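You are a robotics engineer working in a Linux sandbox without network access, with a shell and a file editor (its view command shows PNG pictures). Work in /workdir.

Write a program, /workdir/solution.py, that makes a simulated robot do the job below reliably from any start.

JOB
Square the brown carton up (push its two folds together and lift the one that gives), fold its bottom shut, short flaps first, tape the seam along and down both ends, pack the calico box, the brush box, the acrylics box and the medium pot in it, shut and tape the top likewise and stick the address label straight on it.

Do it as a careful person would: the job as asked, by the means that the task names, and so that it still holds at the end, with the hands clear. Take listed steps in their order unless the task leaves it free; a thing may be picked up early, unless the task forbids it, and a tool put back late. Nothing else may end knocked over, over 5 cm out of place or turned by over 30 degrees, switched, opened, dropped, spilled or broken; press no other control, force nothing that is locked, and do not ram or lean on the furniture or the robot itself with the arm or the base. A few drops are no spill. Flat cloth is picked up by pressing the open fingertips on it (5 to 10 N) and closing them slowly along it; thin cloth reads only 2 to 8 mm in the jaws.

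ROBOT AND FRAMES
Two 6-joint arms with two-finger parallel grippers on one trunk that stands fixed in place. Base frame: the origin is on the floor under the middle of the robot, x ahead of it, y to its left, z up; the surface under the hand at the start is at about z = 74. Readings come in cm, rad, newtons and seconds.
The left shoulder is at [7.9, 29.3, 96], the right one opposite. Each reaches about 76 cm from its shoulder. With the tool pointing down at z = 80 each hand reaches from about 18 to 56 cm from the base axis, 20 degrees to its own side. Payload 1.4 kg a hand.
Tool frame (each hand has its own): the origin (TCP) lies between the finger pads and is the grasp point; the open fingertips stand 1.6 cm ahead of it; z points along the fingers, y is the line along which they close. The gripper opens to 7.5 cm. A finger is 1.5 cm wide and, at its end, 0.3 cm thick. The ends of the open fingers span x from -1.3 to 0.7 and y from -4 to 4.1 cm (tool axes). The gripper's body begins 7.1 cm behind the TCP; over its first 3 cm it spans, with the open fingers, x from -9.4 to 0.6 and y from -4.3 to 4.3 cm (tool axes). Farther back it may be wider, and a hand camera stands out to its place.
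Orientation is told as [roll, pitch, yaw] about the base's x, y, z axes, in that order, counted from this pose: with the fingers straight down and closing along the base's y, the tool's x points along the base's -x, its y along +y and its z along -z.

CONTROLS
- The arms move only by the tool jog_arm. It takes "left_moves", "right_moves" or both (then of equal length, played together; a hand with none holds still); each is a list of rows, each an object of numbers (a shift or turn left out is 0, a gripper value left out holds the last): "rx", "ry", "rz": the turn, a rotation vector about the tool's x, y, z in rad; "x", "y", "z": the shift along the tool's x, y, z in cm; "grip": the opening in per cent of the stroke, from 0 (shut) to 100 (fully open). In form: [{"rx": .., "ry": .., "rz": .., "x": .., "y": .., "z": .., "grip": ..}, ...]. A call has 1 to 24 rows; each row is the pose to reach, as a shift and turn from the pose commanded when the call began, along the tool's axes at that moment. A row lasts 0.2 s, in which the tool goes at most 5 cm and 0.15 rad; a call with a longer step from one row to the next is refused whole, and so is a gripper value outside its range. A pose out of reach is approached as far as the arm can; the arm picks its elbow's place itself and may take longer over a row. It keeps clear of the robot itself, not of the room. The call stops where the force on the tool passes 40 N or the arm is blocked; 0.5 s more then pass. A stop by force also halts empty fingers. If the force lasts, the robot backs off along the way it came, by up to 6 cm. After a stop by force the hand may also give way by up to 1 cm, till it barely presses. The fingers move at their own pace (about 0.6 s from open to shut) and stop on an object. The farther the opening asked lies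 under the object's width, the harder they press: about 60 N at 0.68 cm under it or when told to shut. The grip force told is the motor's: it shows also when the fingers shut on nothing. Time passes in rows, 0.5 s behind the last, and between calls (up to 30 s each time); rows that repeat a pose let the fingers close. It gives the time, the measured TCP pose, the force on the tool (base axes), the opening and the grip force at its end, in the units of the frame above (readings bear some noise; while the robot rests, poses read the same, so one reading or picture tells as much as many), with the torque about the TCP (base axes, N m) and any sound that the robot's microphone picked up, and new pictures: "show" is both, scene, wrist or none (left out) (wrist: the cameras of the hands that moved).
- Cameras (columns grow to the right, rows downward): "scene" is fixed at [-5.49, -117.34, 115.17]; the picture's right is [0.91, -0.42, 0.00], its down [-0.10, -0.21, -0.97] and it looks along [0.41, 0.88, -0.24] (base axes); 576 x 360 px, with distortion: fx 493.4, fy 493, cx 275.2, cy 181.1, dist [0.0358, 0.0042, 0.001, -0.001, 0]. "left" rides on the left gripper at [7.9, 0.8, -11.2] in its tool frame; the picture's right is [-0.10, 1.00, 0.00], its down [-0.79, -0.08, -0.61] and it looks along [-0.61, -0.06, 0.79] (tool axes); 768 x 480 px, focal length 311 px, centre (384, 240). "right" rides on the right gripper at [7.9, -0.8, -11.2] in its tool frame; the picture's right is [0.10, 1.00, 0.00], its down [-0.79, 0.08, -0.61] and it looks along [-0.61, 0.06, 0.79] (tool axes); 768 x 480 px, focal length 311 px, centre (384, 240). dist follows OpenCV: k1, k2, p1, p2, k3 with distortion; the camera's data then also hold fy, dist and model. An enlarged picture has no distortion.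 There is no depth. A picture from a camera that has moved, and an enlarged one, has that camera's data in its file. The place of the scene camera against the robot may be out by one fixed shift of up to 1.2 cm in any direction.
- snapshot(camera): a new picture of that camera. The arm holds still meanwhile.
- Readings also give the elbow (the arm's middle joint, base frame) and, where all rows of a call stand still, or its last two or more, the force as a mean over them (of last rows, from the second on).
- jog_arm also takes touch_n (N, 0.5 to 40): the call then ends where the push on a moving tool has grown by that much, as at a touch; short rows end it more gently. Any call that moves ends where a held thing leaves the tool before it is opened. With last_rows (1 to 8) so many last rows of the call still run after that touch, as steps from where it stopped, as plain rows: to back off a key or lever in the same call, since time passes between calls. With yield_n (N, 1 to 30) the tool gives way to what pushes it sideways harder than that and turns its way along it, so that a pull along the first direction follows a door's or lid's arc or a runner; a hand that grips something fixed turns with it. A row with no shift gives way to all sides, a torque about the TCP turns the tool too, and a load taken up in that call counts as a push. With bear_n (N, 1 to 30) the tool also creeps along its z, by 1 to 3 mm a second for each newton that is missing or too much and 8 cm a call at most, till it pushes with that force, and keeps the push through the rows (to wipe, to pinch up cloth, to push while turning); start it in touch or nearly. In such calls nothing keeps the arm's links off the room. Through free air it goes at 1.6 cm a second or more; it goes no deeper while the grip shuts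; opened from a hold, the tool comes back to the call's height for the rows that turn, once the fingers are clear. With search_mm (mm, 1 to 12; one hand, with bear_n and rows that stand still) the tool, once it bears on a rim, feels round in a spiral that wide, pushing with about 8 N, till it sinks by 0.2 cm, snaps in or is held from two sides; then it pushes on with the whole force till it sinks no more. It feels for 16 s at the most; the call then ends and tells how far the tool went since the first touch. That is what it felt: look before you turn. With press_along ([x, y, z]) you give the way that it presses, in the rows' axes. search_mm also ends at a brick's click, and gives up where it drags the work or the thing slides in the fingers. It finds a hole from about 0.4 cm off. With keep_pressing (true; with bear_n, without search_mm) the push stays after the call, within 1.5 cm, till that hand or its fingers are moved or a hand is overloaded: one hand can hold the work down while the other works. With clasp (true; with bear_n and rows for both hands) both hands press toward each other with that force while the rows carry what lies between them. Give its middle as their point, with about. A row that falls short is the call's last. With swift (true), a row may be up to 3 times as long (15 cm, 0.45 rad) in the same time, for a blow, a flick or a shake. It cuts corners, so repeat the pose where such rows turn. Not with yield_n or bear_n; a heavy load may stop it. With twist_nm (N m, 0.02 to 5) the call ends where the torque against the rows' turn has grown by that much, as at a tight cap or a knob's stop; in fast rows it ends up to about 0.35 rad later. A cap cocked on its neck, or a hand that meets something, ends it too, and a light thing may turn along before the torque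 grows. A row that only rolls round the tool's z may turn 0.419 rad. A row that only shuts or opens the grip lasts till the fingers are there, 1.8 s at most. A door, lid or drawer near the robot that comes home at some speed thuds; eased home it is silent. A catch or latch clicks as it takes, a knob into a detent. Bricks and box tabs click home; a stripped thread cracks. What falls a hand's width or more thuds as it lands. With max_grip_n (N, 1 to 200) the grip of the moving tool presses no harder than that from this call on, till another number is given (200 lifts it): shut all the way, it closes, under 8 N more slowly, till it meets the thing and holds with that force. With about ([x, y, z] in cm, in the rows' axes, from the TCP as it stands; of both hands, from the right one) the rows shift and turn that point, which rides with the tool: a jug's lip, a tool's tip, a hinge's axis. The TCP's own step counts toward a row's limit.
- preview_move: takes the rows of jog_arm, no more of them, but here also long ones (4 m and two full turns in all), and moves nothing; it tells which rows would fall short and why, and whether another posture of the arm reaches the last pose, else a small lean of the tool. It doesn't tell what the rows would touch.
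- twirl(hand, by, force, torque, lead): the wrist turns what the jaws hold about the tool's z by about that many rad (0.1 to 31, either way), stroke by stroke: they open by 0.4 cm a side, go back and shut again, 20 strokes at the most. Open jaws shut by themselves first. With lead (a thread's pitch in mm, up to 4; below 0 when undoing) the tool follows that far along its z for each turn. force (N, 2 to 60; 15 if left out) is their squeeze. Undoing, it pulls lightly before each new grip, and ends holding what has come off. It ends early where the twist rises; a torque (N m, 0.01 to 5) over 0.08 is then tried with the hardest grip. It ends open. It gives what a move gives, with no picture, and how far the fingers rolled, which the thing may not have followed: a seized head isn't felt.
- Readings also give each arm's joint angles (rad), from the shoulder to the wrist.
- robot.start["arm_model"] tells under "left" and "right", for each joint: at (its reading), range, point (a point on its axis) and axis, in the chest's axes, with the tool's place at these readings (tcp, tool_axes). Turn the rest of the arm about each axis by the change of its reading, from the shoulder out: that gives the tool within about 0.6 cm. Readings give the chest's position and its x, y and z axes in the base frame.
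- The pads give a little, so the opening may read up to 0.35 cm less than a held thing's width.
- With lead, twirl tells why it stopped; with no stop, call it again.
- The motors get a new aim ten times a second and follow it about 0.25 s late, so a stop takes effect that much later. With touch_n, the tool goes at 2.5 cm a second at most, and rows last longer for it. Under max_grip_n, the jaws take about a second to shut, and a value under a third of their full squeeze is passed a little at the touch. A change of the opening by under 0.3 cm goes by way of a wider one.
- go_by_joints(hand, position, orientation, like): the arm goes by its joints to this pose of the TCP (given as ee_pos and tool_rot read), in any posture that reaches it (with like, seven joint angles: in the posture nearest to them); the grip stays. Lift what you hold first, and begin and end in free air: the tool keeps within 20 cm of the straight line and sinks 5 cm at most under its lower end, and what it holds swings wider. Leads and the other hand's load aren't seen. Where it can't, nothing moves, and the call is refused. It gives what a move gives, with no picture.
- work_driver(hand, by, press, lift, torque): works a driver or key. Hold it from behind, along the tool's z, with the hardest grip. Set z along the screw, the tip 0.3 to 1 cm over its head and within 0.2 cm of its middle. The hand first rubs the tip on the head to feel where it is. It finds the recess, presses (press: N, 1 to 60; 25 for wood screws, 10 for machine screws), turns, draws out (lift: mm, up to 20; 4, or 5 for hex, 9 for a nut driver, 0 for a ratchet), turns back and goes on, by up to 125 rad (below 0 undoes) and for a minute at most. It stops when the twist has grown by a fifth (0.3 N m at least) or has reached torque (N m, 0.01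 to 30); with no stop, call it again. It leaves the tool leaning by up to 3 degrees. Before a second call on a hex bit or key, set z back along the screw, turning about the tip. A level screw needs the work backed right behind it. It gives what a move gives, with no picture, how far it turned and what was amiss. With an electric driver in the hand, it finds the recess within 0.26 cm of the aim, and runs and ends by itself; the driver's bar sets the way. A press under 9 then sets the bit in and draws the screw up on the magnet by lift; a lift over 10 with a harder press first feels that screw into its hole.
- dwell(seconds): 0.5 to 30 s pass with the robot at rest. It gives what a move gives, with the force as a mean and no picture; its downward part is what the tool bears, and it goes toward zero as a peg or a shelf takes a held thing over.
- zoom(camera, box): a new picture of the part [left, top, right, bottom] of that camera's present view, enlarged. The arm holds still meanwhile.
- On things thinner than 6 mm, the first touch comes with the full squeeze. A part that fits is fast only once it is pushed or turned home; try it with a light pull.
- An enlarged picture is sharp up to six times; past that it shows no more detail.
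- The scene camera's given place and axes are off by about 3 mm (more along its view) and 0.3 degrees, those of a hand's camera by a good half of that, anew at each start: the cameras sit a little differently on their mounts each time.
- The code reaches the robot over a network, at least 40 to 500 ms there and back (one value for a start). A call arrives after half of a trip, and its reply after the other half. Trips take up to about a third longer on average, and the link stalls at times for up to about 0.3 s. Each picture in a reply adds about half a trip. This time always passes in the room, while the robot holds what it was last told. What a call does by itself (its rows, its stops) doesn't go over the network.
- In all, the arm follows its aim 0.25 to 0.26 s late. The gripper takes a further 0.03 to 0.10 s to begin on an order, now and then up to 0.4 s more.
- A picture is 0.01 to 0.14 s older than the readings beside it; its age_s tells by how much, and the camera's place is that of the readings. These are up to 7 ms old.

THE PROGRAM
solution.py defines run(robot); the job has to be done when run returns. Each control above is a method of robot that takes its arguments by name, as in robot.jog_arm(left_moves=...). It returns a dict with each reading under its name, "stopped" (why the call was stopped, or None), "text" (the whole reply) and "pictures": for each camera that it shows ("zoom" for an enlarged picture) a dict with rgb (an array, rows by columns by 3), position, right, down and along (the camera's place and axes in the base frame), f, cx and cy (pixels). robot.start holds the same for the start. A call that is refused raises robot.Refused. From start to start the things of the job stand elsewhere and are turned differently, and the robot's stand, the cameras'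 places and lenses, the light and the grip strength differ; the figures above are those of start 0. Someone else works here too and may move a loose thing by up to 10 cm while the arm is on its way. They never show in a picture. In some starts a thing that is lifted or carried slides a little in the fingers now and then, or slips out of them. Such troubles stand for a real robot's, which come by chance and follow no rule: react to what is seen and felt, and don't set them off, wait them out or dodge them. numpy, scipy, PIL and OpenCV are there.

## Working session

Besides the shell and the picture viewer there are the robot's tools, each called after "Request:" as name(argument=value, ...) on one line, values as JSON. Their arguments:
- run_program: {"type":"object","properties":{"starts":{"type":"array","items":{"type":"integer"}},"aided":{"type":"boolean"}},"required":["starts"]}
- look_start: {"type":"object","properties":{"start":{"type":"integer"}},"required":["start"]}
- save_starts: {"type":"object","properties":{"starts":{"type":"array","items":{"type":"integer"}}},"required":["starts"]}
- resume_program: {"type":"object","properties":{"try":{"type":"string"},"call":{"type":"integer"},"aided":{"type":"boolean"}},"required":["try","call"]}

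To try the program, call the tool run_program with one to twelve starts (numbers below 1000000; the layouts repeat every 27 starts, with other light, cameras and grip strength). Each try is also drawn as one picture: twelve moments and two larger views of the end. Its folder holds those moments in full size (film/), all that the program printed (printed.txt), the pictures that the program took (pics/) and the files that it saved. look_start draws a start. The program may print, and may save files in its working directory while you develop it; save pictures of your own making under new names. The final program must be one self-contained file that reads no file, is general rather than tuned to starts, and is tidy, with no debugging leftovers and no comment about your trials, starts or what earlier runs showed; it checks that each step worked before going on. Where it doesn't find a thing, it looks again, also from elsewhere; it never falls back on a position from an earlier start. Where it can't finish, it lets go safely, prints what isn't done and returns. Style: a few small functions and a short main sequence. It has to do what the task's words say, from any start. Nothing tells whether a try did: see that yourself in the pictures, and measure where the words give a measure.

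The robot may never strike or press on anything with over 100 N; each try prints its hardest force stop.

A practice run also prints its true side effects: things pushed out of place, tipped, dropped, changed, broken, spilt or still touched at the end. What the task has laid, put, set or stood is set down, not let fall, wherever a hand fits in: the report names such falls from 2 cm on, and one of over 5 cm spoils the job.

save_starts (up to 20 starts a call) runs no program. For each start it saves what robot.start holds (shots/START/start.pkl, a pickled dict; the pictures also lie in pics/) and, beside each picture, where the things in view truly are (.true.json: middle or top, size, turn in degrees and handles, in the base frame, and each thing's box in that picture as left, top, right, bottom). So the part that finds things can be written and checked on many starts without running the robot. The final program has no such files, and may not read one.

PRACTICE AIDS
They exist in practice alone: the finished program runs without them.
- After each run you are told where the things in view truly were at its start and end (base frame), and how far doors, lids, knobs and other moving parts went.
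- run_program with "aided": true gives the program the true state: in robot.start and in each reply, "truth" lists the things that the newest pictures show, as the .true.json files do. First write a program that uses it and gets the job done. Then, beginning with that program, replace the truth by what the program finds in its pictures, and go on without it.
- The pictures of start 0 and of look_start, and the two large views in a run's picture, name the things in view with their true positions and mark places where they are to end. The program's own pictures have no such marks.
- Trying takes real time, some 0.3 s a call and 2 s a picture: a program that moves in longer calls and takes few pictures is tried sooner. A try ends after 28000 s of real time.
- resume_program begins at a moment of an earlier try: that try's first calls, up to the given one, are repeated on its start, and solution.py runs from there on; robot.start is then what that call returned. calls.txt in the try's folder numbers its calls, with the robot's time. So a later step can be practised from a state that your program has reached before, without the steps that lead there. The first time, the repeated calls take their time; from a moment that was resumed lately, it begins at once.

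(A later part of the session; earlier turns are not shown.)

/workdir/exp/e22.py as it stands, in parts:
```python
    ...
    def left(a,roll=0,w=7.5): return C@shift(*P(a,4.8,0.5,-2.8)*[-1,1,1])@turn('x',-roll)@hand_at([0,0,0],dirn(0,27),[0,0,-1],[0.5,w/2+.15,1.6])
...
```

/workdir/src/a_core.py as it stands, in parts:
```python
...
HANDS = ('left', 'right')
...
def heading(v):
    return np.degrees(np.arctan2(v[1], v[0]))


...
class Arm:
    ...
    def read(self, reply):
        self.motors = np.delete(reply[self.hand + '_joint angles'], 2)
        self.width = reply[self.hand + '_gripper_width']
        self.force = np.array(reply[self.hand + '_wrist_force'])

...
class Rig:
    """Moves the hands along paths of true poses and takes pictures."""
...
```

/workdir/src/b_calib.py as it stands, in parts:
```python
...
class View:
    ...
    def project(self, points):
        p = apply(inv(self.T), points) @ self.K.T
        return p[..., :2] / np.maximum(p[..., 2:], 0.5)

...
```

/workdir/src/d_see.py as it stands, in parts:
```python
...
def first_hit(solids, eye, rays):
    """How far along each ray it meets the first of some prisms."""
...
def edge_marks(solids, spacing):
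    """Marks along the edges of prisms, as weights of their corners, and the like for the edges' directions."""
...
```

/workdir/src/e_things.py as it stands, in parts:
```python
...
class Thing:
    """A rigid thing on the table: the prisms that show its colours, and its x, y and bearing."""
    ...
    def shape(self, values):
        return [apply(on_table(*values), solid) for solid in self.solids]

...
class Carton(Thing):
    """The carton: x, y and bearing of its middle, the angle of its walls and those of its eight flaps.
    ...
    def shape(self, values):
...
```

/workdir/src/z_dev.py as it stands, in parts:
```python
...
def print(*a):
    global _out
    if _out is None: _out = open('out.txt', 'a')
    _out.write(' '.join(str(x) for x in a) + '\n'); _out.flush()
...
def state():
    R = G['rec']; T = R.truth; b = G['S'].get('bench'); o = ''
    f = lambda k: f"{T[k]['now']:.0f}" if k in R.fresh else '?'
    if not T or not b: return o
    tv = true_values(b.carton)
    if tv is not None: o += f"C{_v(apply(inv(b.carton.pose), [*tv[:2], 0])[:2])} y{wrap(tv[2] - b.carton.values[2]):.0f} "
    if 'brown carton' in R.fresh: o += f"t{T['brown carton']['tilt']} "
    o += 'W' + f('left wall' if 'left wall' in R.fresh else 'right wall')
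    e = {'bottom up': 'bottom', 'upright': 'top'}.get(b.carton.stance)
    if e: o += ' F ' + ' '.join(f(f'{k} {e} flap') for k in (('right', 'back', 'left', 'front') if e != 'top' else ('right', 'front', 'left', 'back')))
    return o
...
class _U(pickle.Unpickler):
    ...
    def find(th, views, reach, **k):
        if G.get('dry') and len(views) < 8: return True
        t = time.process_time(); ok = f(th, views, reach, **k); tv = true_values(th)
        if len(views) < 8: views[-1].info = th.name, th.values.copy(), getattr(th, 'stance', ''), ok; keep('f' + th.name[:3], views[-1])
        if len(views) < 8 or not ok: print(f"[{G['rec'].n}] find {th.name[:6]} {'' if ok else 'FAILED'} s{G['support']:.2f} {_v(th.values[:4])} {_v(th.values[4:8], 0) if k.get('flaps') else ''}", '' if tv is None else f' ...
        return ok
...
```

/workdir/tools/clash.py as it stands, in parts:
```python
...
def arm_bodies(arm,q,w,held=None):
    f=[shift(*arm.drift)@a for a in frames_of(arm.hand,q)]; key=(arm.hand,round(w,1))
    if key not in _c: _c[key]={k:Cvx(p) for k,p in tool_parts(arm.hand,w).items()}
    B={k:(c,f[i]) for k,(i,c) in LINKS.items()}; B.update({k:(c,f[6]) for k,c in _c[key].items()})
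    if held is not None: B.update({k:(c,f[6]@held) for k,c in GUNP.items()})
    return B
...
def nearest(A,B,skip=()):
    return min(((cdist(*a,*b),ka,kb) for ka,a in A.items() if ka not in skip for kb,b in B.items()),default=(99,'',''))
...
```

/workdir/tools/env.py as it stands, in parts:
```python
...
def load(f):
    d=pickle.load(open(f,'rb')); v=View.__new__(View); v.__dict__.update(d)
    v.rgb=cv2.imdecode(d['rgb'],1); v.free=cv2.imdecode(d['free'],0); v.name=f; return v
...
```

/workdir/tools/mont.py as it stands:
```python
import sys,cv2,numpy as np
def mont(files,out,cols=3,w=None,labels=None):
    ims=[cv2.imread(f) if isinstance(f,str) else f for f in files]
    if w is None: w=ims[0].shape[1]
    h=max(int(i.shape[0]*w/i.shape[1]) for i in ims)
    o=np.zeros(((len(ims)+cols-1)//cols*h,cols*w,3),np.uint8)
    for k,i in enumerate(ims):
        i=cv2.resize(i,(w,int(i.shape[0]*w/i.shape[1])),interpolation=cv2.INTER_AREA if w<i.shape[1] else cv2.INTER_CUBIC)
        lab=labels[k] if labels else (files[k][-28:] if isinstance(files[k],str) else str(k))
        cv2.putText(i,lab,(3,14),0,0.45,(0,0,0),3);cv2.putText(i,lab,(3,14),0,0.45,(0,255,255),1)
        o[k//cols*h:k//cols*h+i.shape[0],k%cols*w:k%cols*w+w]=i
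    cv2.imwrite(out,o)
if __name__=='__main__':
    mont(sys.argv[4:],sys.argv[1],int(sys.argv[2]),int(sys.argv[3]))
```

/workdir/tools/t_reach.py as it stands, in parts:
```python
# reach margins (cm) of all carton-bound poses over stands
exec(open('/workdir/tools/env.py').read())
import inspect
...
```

View /workdir/tmp/a.png

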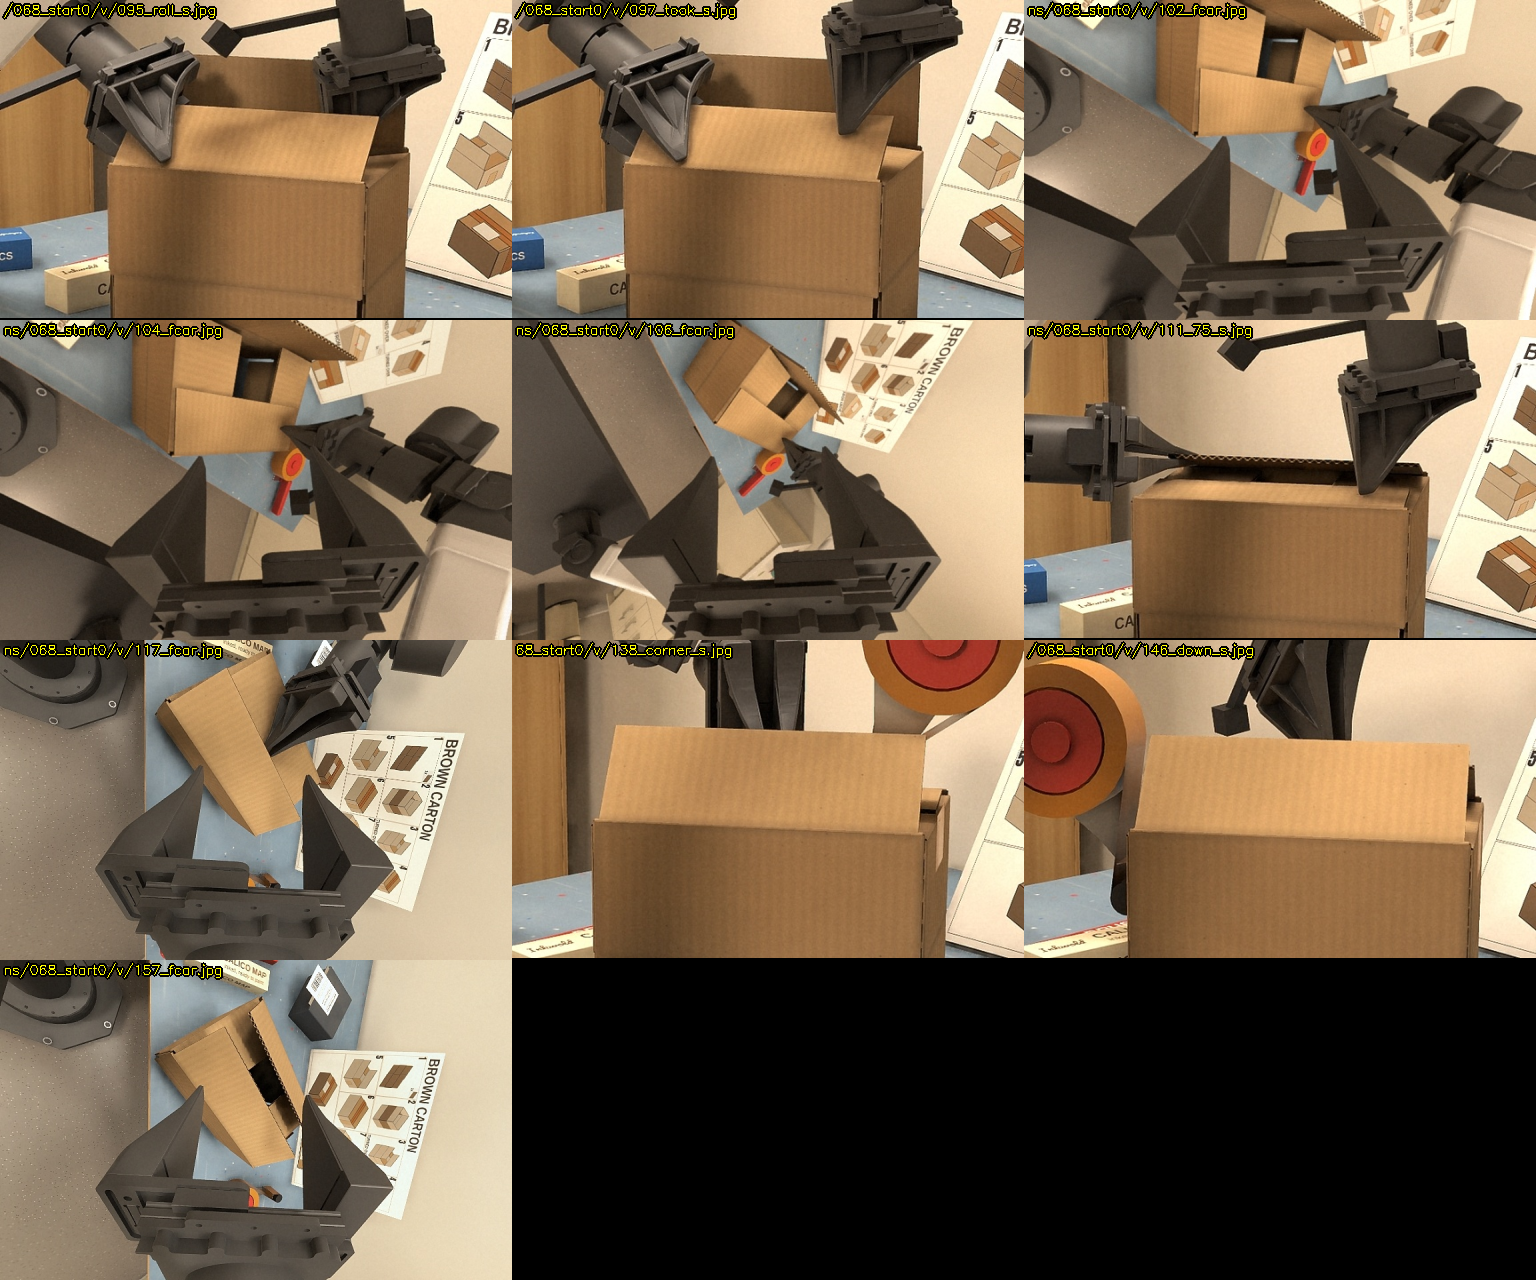

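```bash
cd /workdir && cat > tools/t_car.py <<'E'
# offline carton fits on saved views: python3 tools/t_car.py glob...
exec(open('/workdir/tools/env.py').read())
import time
def tv(v,st):
    T=v.truth; p,q=np.array(T['left wall']['centre']),np.array(T['right wall']['centre']); e={'upright':'top'}.get(st,'bottom')
    o=('right','back','left','front') if e!='top' else ('right','front','left','back')
    return np.r_[(p+q)[:2]/2,heading(q-p),T['left wall']['now'] if e!='top' else 180-T['left wall']['now'],[T.get(f'{k} {e} flap',{'now':np.nan})['now'] for k in o]]
def draw(v,c,vals,col,im):
    S=c.shape(vals); m,a=edge_marks(S,0.4); P=m@np.concatenate(S); e=v.T[:3,3]
    for u in v.project(P[first_hit(S,e,P-e)>1]): cv2.circle(im,tuple(u.round().astype(int).tolist()),1,col,-1)
acc=Thing.accept
def accept(s,values,support): s.sup=support; s.last=values; return acc(s,values,support)
Thing.accept=accept
E
cat > tmp/t1.py <<'E'
exec(open('/workdir/tools/t_car.py').read())
ims=[]
for n in (102,104,106):
    v=load(f'runs/068_start0/v/{n}_fcar.pkl'); c=Carton(); c.stance='bottom up'; c.values=np.r_[46.1,-15.3,-42.3,90.9,90,0,90,90,0,0,0,0]
    t=tv(v,c.stance); _s=spot
    def spot(*a): r=_s(*a); print('spot',np.array(r)-t[:3]); return r
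    c.find([v],10,walls=2,flaps=8); spot=_s; print(n,c.sup,c.last[:8]-t)
    im=v.rgb[:,:,::-1].copy(); draw(v,c,c.last,(0,0,255),im); draw(v,c,np.r_[t,0,0,0,0],(0,255,0),im); ims.append(im[:320,100:600])
mont(ims,'tmp/a.png',3)
E
python3 tmp/t1.py
```

```text
spot [-0.45  1.5  23.08]
102 0.21610169491525424 [ 0.26  0.15 19.41  1.5  -5.04  5.91 -4.6  -2.92]
spot [-0.95  1.95 22.88]
104 0.22885572139303484 [ 0.24  0.67 21.3   1.31 -1.3   5.4  -5.29 -5.6 ]
spot [ 1.05  1.5  11.08]
106 0.6391752577319587 [ 1.03  0.21  4.42 -2.46 -2.09 11.54 -1.1  -3.1 ]
```

View /workdir/tmp/a.png

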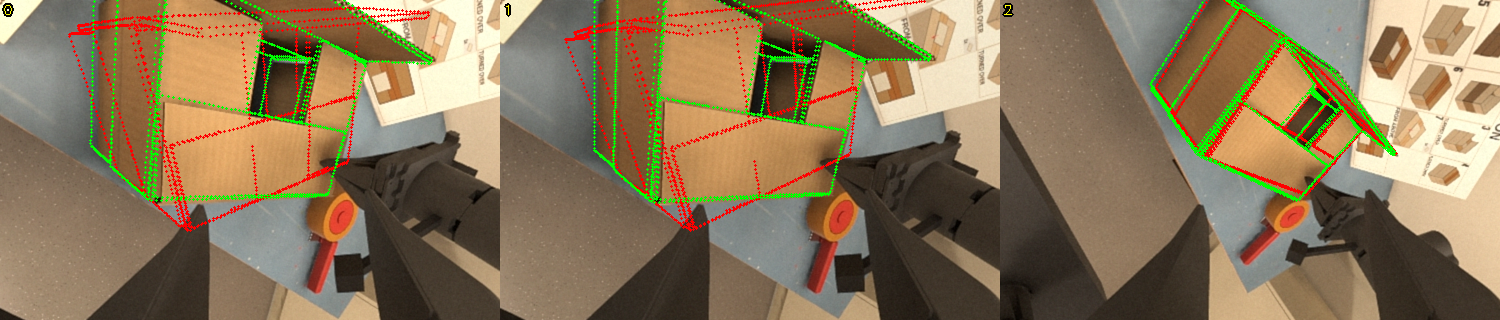

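```bash
cd /workdir && cat tools/body.py | cut -c1-260; cat > tmp/t1.py <<'E'
exec(open('/workdir/tools/env.py').read())
for f in('body','clash'): exec(open(f'/workdir/tools/{f}.py').read())
ck=pickle.load(open('runs/068_start0/ck_fold.pkl','rb'))
class R: start=ck['start']
rig=Rig(R)
for h in HANDS: rig.arms[h].__dict__.update(ck['arms'][h])
for n,k,r in pickle.load(open('runs/068_start0/log.pkl','rb')):
    if n in (89,94,96,100,101,103,105):
        B={}
        for h,a in rig.arms.items(): a.read(r); B[h]=arm_bodies(a,a.motors+a.offset,a.width,None)
        print(n,rig.left.motors,nearest(B['left'],B['right']),r['left_elbow'],r['right_elbow'])
E
python3 tmp/t1.py
```

```text
# boxes (frame index, lo, hi) of the arm; frames: 0 J1,1 upper,2 fore,3 J4,4 J5,5 J6,6 tool
def frames_of(hand,q):
    s=1 if hand=='right' else -1; d=np.degrees(q)
    links=[shift(6,-30*s,96)@turn('z',s*d[0]),shift(2)@turn('y',d[1]),shift(z=26.4)@turn('y',d[2]),shift(-6,0,24.5)@turn('y',d[3]),shift(z=7.4)@turn('x',s*(d[4]-90)),turn('z',s*d[5]),shift(4.4,0,16.63)]
    return list(itertools.accumulate(links,np.matmul))
def corners(lo,hi): return np.array([[a,b,c] for a in(lo[0],hi[0]) for b in(lo[1],hi[1]) for c in(lo[2],hi[2])],float)
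def cyl(axis,c,r,a,b):
    o=[]
    for t in np.arange(10)*np.pi/5:
        for e in(a,b):
            p=np.array(c,float); p[axis]=e; p[(axis+1)%3]+=r*np.cos(t); p[(axis+2)%3]+=r*np.sin(t); o.append(p)
    return np.array(o)
def tool_parts(hand,w):
    s=1 if hand=='left' else -1; h=w/2
    tipp=np.r_[corners((-1.0,h,1.7),(0.6,h+.3,1.7)),corners((-2.9,h,-2),(0.6,h+.8,-2))]
    base=np.r_[corners((-2.9,h,-2),(0.6,h+.8,-2)),corners((-9.2,h,-7.1),(0.6,h+2.1,-6.3))]
    return dict(tipA=tipp,tipB=tipp*[1,-1,1],finA=base,finB=base*[1,-1,1],body=corners((-9.4,-4.4,-10),(0.6,4.4,-7.1)),motor=cyl(2,(-4.4,0,0),2.95,-19.5,-10),
      cam=corners((7.1,0.8*s-1.1,-12.9),(9.6,0.8*s+1.1,-10.4)),stalk=corners((-2,0.4*s-.8,-12),(8,0.4*s+.8,-11)))
def parts(hand,q,w):
    f=frames_of(hand,q)
    P=dict(upper=apply(f[1],corners((-3.2,-4,-3),(3.2,4,29.5))),fore=apply(f[2],corners((-8.6,-2.8,2),(-3.4,2.8,22))),elbow=apply(f[2],corners((-8.6,-4,-3),(3,4,6))),
      j4=apply(f[3],cyl(1,(0,0,0),3.1,-3.6,3.6)),j5=apply(f[3],cyl(0,(0,0,7.4),3.1,-9,-3)),br=apply(f[3],corners((-7,-3.5,-1),(0,3.5,5))))
    P.update({k:apply(f[6],v) for k,v in tool_parts(hand,w).items()}); return P
def draw_parts(im,v,P,col=(0,255,0)):
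    for p in P.values(): cv2.polylines(im,[cv2.convexHull(v.project(p).astype(np.int32))],True,col,1,cv2.LINE_AA)
89 [1.18 0.56 1.61 0.1  2.27 0.49] (np.float64(1.9623344015460944), 'j5', 'elbow') [12.21, 15.1, 118.32] [28.99, -24.11, 110.91]
94 [ 0.8   0.48  1.94 -0.3   1.3   1.18] (np.float64(3.5203649801346266), 'finB', 'cam') [15.81, 19.89, 119.49] [29.01, -24.09, 111.0]
96 [ 0.79  0.48  1.95 -0.31  1.3   1.19] (np.float64(4.521571867768331), 'finB', 'finB') [15.99, 19.93, 119.4] [26.29, -26.59, 114.79]
100 [ 1.15  0.53  1.01  1.08  2.13 -0.86] (np.float64(4.00355630243113), 'j5', 'elbow') [12.19, 16.01, 118.79] [26.72, -26.1, 114.29]
101 [ 1.15  0.53  1.01  1.08  2.13 -0.87] (np.float64(4.00355630243113), 'j5', 'elbow') [12.19, 16.01, 118.79] [26.72, -26.1, 114.29]
103 [ 1.15  0.53  1.01  1.08  2.13 -0.87] (np.float64(4.074325351647271), 'j5', 'elbow') [12.19, 16.01, 118.79] [26.72, -26.1, 114.29]
105 [ 1.14  0.2   1.05  1.4   2.02 -0.36] (np.float64(6.012185232389509), 'finB', 'upper') [9.0, 23.4, 121.9] [26.71, -25.98, 114.3]
```

```bash
cd /workdir && wc -l src/*.py && cat go && cat exp/common.py && cat src/a_core.py
```

```text
  364 src/a_core.py
  159 src/b_calib.py
   20 src/c_survey.py
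  135 src/d_see.py
  151 src/e_things.py
  136 src/f_bench.py
  153 src/g_square.py
  164 src/h_close.py
   96 src/i_pack.py
  122 src/z_dev.py
 1500 total
#!/bin/bash
# usage: ./go upto [checkpoint [nodry]]
cd /workdir; echo "def experiment(rig,S): steps(rig,S,'$1')" > exp/go.py; shift; ./mk exp/go.py "$@"
def TR(k): return G['rec'].truth[k]
def flat_frame():
    # origin: on the table under the front wall's middle; x away from the robot, y to the left
    t=TR('front bottom flap'); c=np.array(TR('brown carton')['centre']); p=np.array(TR('back wall')['pivot'])
    y=unit((c-p)*[1,1,0]); return pose([c[0],c[1],74],np.c_[np.cross(y,[0,0,1]),y,[0,0,1]])
def tipF(arm,F,own=TIP): return apply(inv(F)@arm.pose,own).round(2).tolist()
def cam_at(arm,eye,target):
    best=None
    for a in range(0,360,20):
        z=unit(np.subtract(target,eye)); x=unit(np.cross(z,[np.cos(np.radians(a)),np.sin(np.radians(a)),0]))
        T=pose(eye,np.c_[x,np.cross(z,x),z])@turn('x',-24)@inv(arm.camera); q,room=arm.ik(T)
        low=apply(T,[[0,4,1.6],[0,-4,1.6],[-9.4,5,-7],[-9.4,-5,-7]])
        if low[:,2].min()<82: room-=5
        if best is None or room>best[0]: best=room,T
    print('room',best[0]); return best[1]
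def zoomw(tag,arm,at,s=112):
    v=View(G['start']['pictures'][arm.hand],arm); u=v.project(at); u=np.clip(u,[s,s/1.6],[768-s,480-s/1.6])
    p=G['rec'].zoom(camera=arm.hand,box=[float(b) for b in (u[0]-s,u[1]-s/1.6,u[0]+s,u[1]+s/1.6)])['pictures']['zoom']; keep(tag,View(p,arm))
def spit(c,psi): return shift(*c)@turn('z',psi)@turn('y',90)   # z along the axis, x down
def truthK(end='bottom'):
    T=G['rec'].truth; R=G['rec']
    p={k:np.array(T[f'{k} {end} flap']['pivot']) for k in('left','right','front','back')}; stale=[k for k in p if f'{k} {end} flap' not in R.fresh]
    if stale: print('stale',stale)
    c=(p['left']+p['right'])/2; h=wrap(heading(p['right']-p['left'])+45,180)-45; print('C',c,round(h)); return shift(*c[:2],74)@turn('z',h)
dirn=lambda h,p:(turn('z',h)@turn('y',p))[:3,0]
def onflap(a,r,o): s,c=np.sin(np.radians(a)),np.cos(np.radians(a)); return -r*s+o*c, r*c+o*s
ROLLER=np.array([14.15,-5.05,2.75])
def gunC(x,z,th,y=0): return shift(x,y,z)@turn('y',-th)@pose([0,0,0],np.array([[0,0,-1],[1,0,0],[0,-1,0]]).T)@shift(*-ROLLER)
def gun_truth(): t=TR('red tape gun'); return shift(*t['centre'][:2],74)@turn('z',t['yaw'])
def others():
    R=G['rec']
    for k in R.fresh:
        if 'tape' in k: print('   ',k,{a:b for a,b in R.truth[k].items() if a not in('name','box')})
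def roller(C,held):
    R=G['rig'].right; T=inv(C)@R.pose@held; p=apply(T,ROLLER); x=T[:3,0]; z=T[:3,2]
    return f'roller {p} th {np.degrees(np.arctan2(x[0],-x[2])):.0f} axis yaw {np.degrees(np.arcsin(z[0])):.0f} tilt {np.degrees(np.arcsin(z[2])):.0f} felt {R.felt()@C[:3,:3]}'
def inhand(th,h='right'):
    R=G['rec']
    if th.name not in R.fresh: return '?'
    t=R.truth[th.name]; return _v(apply(inv(G['rig'].arms[h].pose),t['centre']))+f" tilt {t['tilt']}"
def STEPS(rig,S):
    b=lambda:S['bench']
    def cal(): S['bench']=Bench(rig); S['home']=b().gun.values.copy()
    def room(): S['flat'],S['stand']=make_room(b())
    return [('cal',cal),('room',room),('square',lambda:square_up(b(),S['flat'])),('stand',lambda:turn_carton(b(),S['stand'],'bottom up')),('ready',lambda:ready_gun(b())),
      ('fold',lambda:fold_shut(b())),('tape',lambda:tape_seam(b())),('over',lambda:turn_carton(b(),S['stand'],'lying','upright')),('pack',lambda:pack_goods(b())),
      ('fold2',lambda:fold_shut(b())),('tape2',lambda:tape_seam(b())),('label',lambda:stick_label(b())),
      ('back',lambda:carry(b(),b().gun,lambda:b().places(b().gun,S['home'],(0,-8,8),b().others(b().gun),0.5))),('end',lambda:b().travel(**PARK))]
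def steps(rig,S,upto='end'):
    L=STEPS(rig,S); names=[n for n,_ in L]
    if 'bench' in S: S.setdefault('home',S['bench'].gun.values.copy())
    for n,f in L[names.index(G['from'])+1 if 'from' in G else 0:names.index(upto)+1]: f(); checkpoint(n)
import itertools
import re

import cv2
import numpy as np
from scipy import sparse
from scipy.optimize import least_squares
from scipy.sparse.csgraph import connected_components
from scipy.spatial.transform import Rotation

HANDS = ('left', 'right')
TABLE = 74.0

# ---------------------------------------------------------------- geometry


def turn(axis, degrees):
    """The pose that turns about x, y or z."""
    i, j = {'x': (1, 2), 'y': (2, 0), 'z': (0, 1)}[axis]
    c, s = np.cos(np.radians(degrees)), np.sin(np.radians(degrees))
    T = np.eye(4)
    T[i, i], T[i, j], T[j, i], T[j, j] = c, -s, s, c
    return T


def shift(x=0.0, y=0.0, z=0.0):
    T = np.eye(4)
    T[:3, 3] = x, y, z
    return T


def pose(position, R):
    T = shift(*position)
    T[:3, :3] = R
    return T


def inv(T):
    return pose(-T[:3, :3].T @ T[:3, 3], T[:3, :3].T)


def apply(T, points):
    return np.asarray(points, float) @ T[:3, :3].T + T[:3, 3]


def unit(v):
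    return np.asarray(v, float) / np.linalg.norm(v, axis=-1, keepdims=True)


def rotvec(R):
    return Rotation.from_matrix(R[:3, :3]).as_rotvec()


def matrix(vector):
    return cv2.Rodrigues(np.asarray(vector, float))[0]


def blend(A, B, s):
    return pose(A[:3, 3] * (1 - s) + B[:3, 3] * s, matrix(s * rotvec(B @ inv(A))) @ A[:3, :3])


def gap(A, B):
    """Distance (cm) and angle (degrees) between two poses."""
    cosine = (np.trace(A[:3, :3].T @ B[:3, :3]) - 1) / 2
    return np.linalg.norm(A[:3, 3] - B[:3, 3]), np.degrees(np.arccos(np.clip(cosine, -1, 1)))


def wrap(degrees, period=360.0):
    return (degrees + period / 2) % period - period / 2


def heading(v):
    return np.degrees(np.arctan2(v[1], v[0]))


def toward(bearing, dip):
    return (turn('z', bearing) @ turn('y', dip))[:3, 0]


def on_table(x, y, bearing):
    return shift(x, y, TABLE) @ turn('z', bearing)


def lattice(*axes):
    return np.stack(np.meshgrid(*axes, indexing='ij'), -1).reshape(-1, len(axes)).astype(float)


# ---------------------------------------------------------------- the arms

LIMITS = np.array([[-2.583, 3.019], [-1.536, 2.059], [0.42, 3.054],
                   [-1.536, 1.536], [0.035, 3.107], [-2.059, 2.059]])
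FRICTION = np.radians([0.4, 1.25, 1.15, 1.05, 0.9, 0.75])   # how far each joint trails its aim
PLAY = np.radians([0.36, 0.1, 0.06, 0.38, 0.36, 0.87])      # how far each link trails its motor
STIFFNESS = np.array([8000, 8000, 8000, 1000, 1000, 1000])  # N cm per rad
TIP = np.array([-0.3, 0.0, 1.6])
EDGE = np.array([0.55, 0.0, 1.6])                           # the end of the fingers' straight edge
DOWN = turn('y', 180)
FREE = np.zeros(3)
UP = np.array([0.0, 0.0, 1.0])
PARK = {'left': [0.1, -0.35, 1.85, 1.2, 1.57, 0], 'right': [-0.45, -0.35, 1.85, 1.2, 1.57, 0]}


def hull(width):
    """Points on the outside of a hand with its jaws so far open."""
    finger = [[x, width / 2 + y, z] for back, y, z in ((-1, 0.3, 1.6), (-2.9, 0.8, -2), (-6, 1.4, -4.5), (-9.4, 2.1, -7))
              for x in (back, 0.6)]
    return np.r_[finger, np.multiply(finger, [1, -1, 1]), lattice((-9.4, -4.4, 0.6), (-4.4, 0, 4.4), (-7.1, -10)),
                 lattice((5, 9.6), (-1.9, 1.9), (-10.4, -12.9)), lattice((-8, -1), (-3.5, 3.5), (-14, -19))]


class Unfinished(Exception):
    """A step of the job could not be done."""


class Arm:
    """One arm's kinematics and what is known of its state."""

    def __init__(self, hand, start):
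        self.hand, self.side = hand, 1 if hand == 'right' else -1
        self.base = np.array([6.0, -30.0 * self.side, 96.0])
        self.offset, self.drift, self.tip = np.zeros(6), np.zeros(3), TIP
        self.weight, self.weight_at = 0.0, TIP
        self.read(start)
        self.sent = self.motors
        self.relax()
        view = start['pictures'][hand]
        axes = Rotation.from_matrix(np.array([view['right'], view['down'], view['along']]).T)
        self.camera = inv(self.fk(self.motors)) @ pose(view['position'], axes.as_matrix())
        self.grey = np.median(view['rgb'][380:450, 250:500], axis=(0, 1))   # the gripper's own colour

    def read(self, reply):
        self.motors = np.delete(reply[self.hand + '_joint angles'], 2)
        self.width = reply[self.hand + '_gripper_width']
        self.force = np.array(reply[self.hand + '_wrist_force'])

    def relax(self):
        """Aim at where the arm is."""
        self.aim, self.goal = self.motors, self.joints
        self.lead, self.bias, self.give = np.zeros((3, 6))
        self.push = np.zeros(3)

    def row(self, aim, width):
        step = inv(self.fk(self.sent)) @ self.fk(aim)
        row = dict(zip(('x', 'y', 'z', 'rx', 'ry', 'rz'), map(float, np.r_[step[:3, 3], rotvec(step)])))
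        return row if width is None else dict(row, grip=float(np.clip(width / 0.075, 0, 100)))

    @property
    def joints(self):
        """The true joint angles: the motors', their zero errors and the gears' play."""
        return self.motors + self.offset + PLAY * np.tanh((self.motors - self.sent) / 0.01)

    @property
    def pose(self):
        return self.fk(self.joints)

    def chain(self, q):
        """The tool's pose, and a point on and the direction of each joint's axis."""
        d, s = np.degrees(q), self.side
        links = [shift(*self.base + self.drift) @ turn('z', s * d[0]), shift(2) @ turn('y', d[1]),
                 shift(z=26.4) @ turn('y', d[2]), shift(-6, 0, 24.5) @ turn('y', d[3]),
                 shift(z=7.4) @ turn('x', s * (d[4] - 90)), turn('z', s * d[5])]
        frames = np.array(list(itertools.accumulate(links, np.matmul)))
        axes = frames[range(6), :3, [2, 1, 1, 1, 0, 2]] * np.array([s, 1, 1, 1, s, s])[:, None]
        return frames[5] @ shift(4.4, 0, 16.63), frames[:, :3, 3], axes

    def fk(self, q):
        return self.chain(q)[0]

    def ik(self, T):
        """Joint angles for a pose, and the room (rad) left to the nearest limit."""
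        wrist = apply(T, [-4.4, 0, -16.63]) - self.base - self.drift
        yaw = np.arctan2(wrist[1], wrist[0])
        R = (turn('z', -np.degrees(yaw)) @ T)[:3, :3]
        pitch = np.arctan2(R[0, 2], R[2, 2]) % (2 * np.pi)
        bend = -np.arcsin(np.clip(R[1, 2], -1, 1))
        roll = np.arctan2(R[1, 0], R[1, 1])
        r = np.hypot(*wrist[:2]) - 2 - 7.4 * np.sin(pitch)
        z = wrist[2] - 7.4 * np.cos(pitch)
        upper, fore, crook = 26.4, np.hypot(24.5, 6), np.arctan2(6, 24.5)
        cosine = (r * r + z * z - upper ** 2 - fore ** 2) / (2 * upper * fore)
        elbow = np.arccos(np.clip(cosine, -1, 1))
        lift = np.arctan2(r, z) - np.arctan2(fore * np.sin(elbow), upper + fore * np.cos(elbow))
        q = np.array([self.side * yaw, lift, elbow + crook, pitch - lift - elbow - crook,
                      np.pi / 2 + self.side * bend, self.side * roll])
        motors = q - self.offset
        room = min(np.min(motors - LIMITS[:, 0]), np.min(LIMITS[:, 1] - motors))
        return q, room - 3 * max(cosine - 1, 0)

    def vantage(self, target, distance, slope=85):
        """The posture in which the camera sees a point from a distance, as near to that slope as it can."""
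        facing = shift(*target) @ turn('z', heading(target - self.base))
        sight = self.camera @ turn('x', 15) @ turn('z', -90) @ shift(z=distance)
        options = [(*self.ik(facing @ turn('y', 90 + dip) @ turn('z', roll) @ inv(sight)), abs(dip - slope))
                   for dip in range(20, 95, 5) for roll in (0, 45, -45, 90, -90)]
        return max(options, key=lambda option: 300 * min(option[1], 0.08) - option[2])[0]

    def within_reach(self, T, room=0.05):
        """A pose, turned outward about the tip as far as the reach demands."""
        tip = apply(T, self.tip)
        axis = unit(np.cross(T[:3, 2], tip - self.base))
        leans = [0] if self.ik(T)[1] > room else np.arange(0, 0.9, 0.025)
        options = {lean: pose(tip, matrix(lean * axis)) @ shift(*-tip) @ T for lean in leans}
        return options[max(leans, key=lambda lean: min(self.ik(options[lean])[1], room) - 0.5 * lean)]

    def posture(self, end):
        """The joint angles nearest to a pose, or to other joint angles, within the limits."""
        return np.clip(self.ik(self.within_reach(end))[0] if np.ndim(end) == 2 else end, *LIMITS.T + self.offset)

    def route(self, end, over):
        """Postures that take the hand up to a height over the table, across and down to an end."""
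        def raised(q, share=1.0):
            rise = TABLE + over - apply(self.fk(q), hull(self.width))[:, 2].min()
            return self.posture(shift(z=share * rise) @ self.fk(q)) if share * rise > 0 else q
        end, shares = self.posture(end), (0, 0.2, 0.4, 0.7)
        return np.array([raised(self.goal, s) for s in shares] + [raised(q) for q in np.linspace(self.goal, end, 7)]
                        + [raised(end, s) for s in shares[::-1]])

    def stages(self, way):
        """The (pose, push) pairs of a way, from the present goal on."""
        stages = [(self.fk(self.goal), self.push)]
        for stage in way if isinstance(way, list) else [way]:
            T, push = stage if isinstance(stage, tuple) else (stage, stages[-1][1])
            stages.append((T, np.array(push, float)))
        return stages

    def aim_for(self, q, push):
        """The motors' aim that takes the joints on to q against their friction."""
        self.push = push
        most, give = FRICTION + PLAY, self.strain(q)
        self.lead = np.clip(self.lead + 4 * (q - self.goal) + give - self.give, -most, most)
        self.goal, self.give = q, give
        aim = q - self.offset + self.lead + self.bias + give
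        return np.clip(aim, LIMITS[:, 0] + 0.01, LIMITS[:, 1] - 0.01)

    def strain(self, q):
        """How far the soft joints give under the load and under the push that the tip is to exert."""
        T, points, axes = self.chain(q)
        return (np.cross(axes, apply(T, self.tip) - points) @ self.push
                + np.cross(axes, apply(T, self.weight_at) - points)[:, 2] * self.weight) / STIFFNESS

    def felt(self):
        """The push that the tip exerts, told by how far the joints are off their aims."""
        T, points, axes = self.chain(self.joints)
        give = np.cross(axes, apply(T, self.tip) - points) / STIFFNESS[:, None]
        extra = self.sent - self.motors - self.strain(self.joints) - self.lead * FRICTION / (FRICTION + PLAY)
        return self.push + np.linalg.lstsq(give / FRICTION[:, None], extra / FRICTION, rcond=None)[0]


class Rig:
    """Moves the hands along paths of true poses and takes pictures."""

    def __init__(self, robot):
        self.robot = robot
        self.arms = {hand: Arm(hand, robot.start) for hand in HANDS}
        self.left, self.right = self.arms['left'], self.arms['right']
        self.reply = robot.start

    def free_arms(self):
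        return [arm for arm in self.arms.values() if not (arm.weight or arm.push.any())]

    def play(self, aims, grips=None, **options):
        """Run rows of motor aims, with jaw widths spread over them; tells what blocked the robot, or None."""
        count = max(map(len, aims.values()))
        rows = [{hand: [aims[hand][i] if hand in aims else arm.aim, None] for hand, arm in self.arms.items()}
                for i in range(count)]
        for hand, widths in (grips or {}).items():
            widths = np.atleast_1d(widths)
            for row, s in zip(rows, np.linspace(0, 1, count)):
                row[hand][1] = np.interp(s, np.linspace(0, 1, len(widths)), widths)
        for hand, arm in self.arms.items():
            arm.aim = rows[-1][hand][0]
        while rows:
            rows = self.subdivide(rows)
            hands = [hand for hand, arm in self.arms.items() if hand in aims or np.any(arm.sent != arm.aim)]
            stopped = self.send(rows[:24], hands, **options)
            if not stopped:
                rows = rows[24:]
            elif 'left the tool' in stopped:
                done = re.search(r'row (\d+)', stopped)
                rows = rows[min(int(done[1]) if done else 24, len(rows)) - 1:]
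            else:
                for hand in aims:
                    self.arms[hand].relax()
                return stopped
        return None

    def send(self, rows, hands, **options):
        moves = {hand + '_moves': [self.arms[hand].row(*row[hand]) for row in rows] for hand in hands}
        self.reply = self.robot.jog_arm(**moves, **options)
        for hand, arm in self.arms.items():
            arm.read(self.reply)
            arm.sent = arm.motors if self.reply['stopped'] else rows[-1][hand][0]
        return self.reply['stopped']

    def subdivide(self, rows):
        """Split rows that are longer than the controller allows."""
        short, last = [], {hand: arm.sent for hand, arm in self.arms.items()}
        for row in rows:
            gaps = [gap(arm.fk(last[hand]), arm.fk(row[hand][0])) for hand, arm in self.arms.items()]
            n = int(np.max(np.array(gaps) / [4.6, 7.9])) + 1
            short += [{hand: [q + (last[hand] - q) * i / n, width] for hand, (q, width) in row.items()}
                      for i in reversed(range(n))]
            last = {hand: row[hand][0] for hand in row}
        return short

    def run_joints(self, paths, grips=None, hold=1, **options):
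        aims = {hand: [self.arms[hand].aim_for(*step) for step in path] for hand, path in paths.items()}
        return self.play({hand: a + a[-1:] * hold for hand, a in aims.items()}, grips, **options)

    def move(self, left=None, right=None, speed=15.0, **options):
        """Straight moves through a stage or a list of stages; two lists run in step.

        A stage is a pose, or a pose and the push that the tip is to exert there."""
        ways = {hand: self.arms[hand].stages(way) for hand, way in zip(HANDS, (left, right)) if way is not None}
        paths = {hand: [] for hand in ways}
        for k in range(1, max(map(len, ways.values()))):
            legs = {hand: way[k - 1] + way[k] for hand, way in ways.items()}
            sizes = np.array([(*gap(A, B), np.linalg.norm(b - a)) for A, a, B, b in legs.values()])
            n = int(np.max(sizes / [0.2 * speed, min(7.0, 0.8 * speed), 2.1])) + 1
            for (hand, (A, a, B, b)), s in itertools.product(legs.items(), np.arange(1, n + 1) / n):
                paths[hand].append((self.arms[hand].posture(blend(A, B, s)), a + s * (b - a)))
        return self.run_joints(paths, **options)

    def swing(self, left=None, right=None, over=0.0, **options):
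        """Moves by the joints to poses or joint angles, keeping so high over the table on the way."""
        routes = {hand: self.arms[hand].route(end, over) for hand, end in zip(HANDS, (left, right)) if end is not None}
        gone = {hand: np.r_[0, np.abs(np.diff(route, axis=0)).max(1).cumsum()] for hand, route in routes.items()}
        shares = np.sin(np.linspace(0, np.pi / 2, int(max(g[-1] for g in gone.values()) / 0.2) + 3)[1:]) ** 2
        paths = {hand: np.transpose([np.interp(shares * gone[hand][-1], gone[hand], joint) for joint in route.T])
                 for hand, route in routes.items()}
        for hand in paths:
            self.arms[hand].bias = np.zeros(6)
        return self.run_joints({hand: [(q, FREE) for q in path] for hand, path in paths.items()}, **options)

    def settle(self, *hands, within=0.2, tries=3):
        """Correct what friction and load leave between the hands and their goals."""
        for _ in range(tries):
            aims = {}
            for hand in hands:
                arm = self.arms[hand]
                distance, angle = gap(arm.pose, arm.fk(arm.goal))
                if distance > within or angle > 6 * within:
                    miss = arm.goal - arm.joints
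                    miss[(np.abs(miss) < 0.002) | (np.abs(arm.aim[:, None] - LIMITS).min(1) < 0.011)] = 0
                    arm.lead = np.where(miss == 0, arm.lead, np.sign(miss) * (FRICTION + PLAY))
                    arm.bias = arm.bias + 0.8 * miss
                    aims[hand] = [arm.aim_for(arm.goal, arm.push)] * 2
            if not aims:
                return
            self.play(aims)

    def grip(self, force=200, **widths):
        return self.play({hand: [self.arms[hand].aim] * 2 for hand in widths}, widths, max_grip_n=force)

    def look(self, camera):
        picture = self.robot.snapshot(camera=camera)['pictures'][camera]
        return View(picture, self.arms.get(camera))


def hand_at(point, along, camera_side, own=TIP):
    """The tool pose with its own point at a point, the fingers along one way and the camera on another side."""
    z = unit(along)
    y = unit(np.cross(z, camera_side))
    return pose(point, np.c_[np.cross(y, z), y, z]) @ shift(*-np.asarray(own))
```

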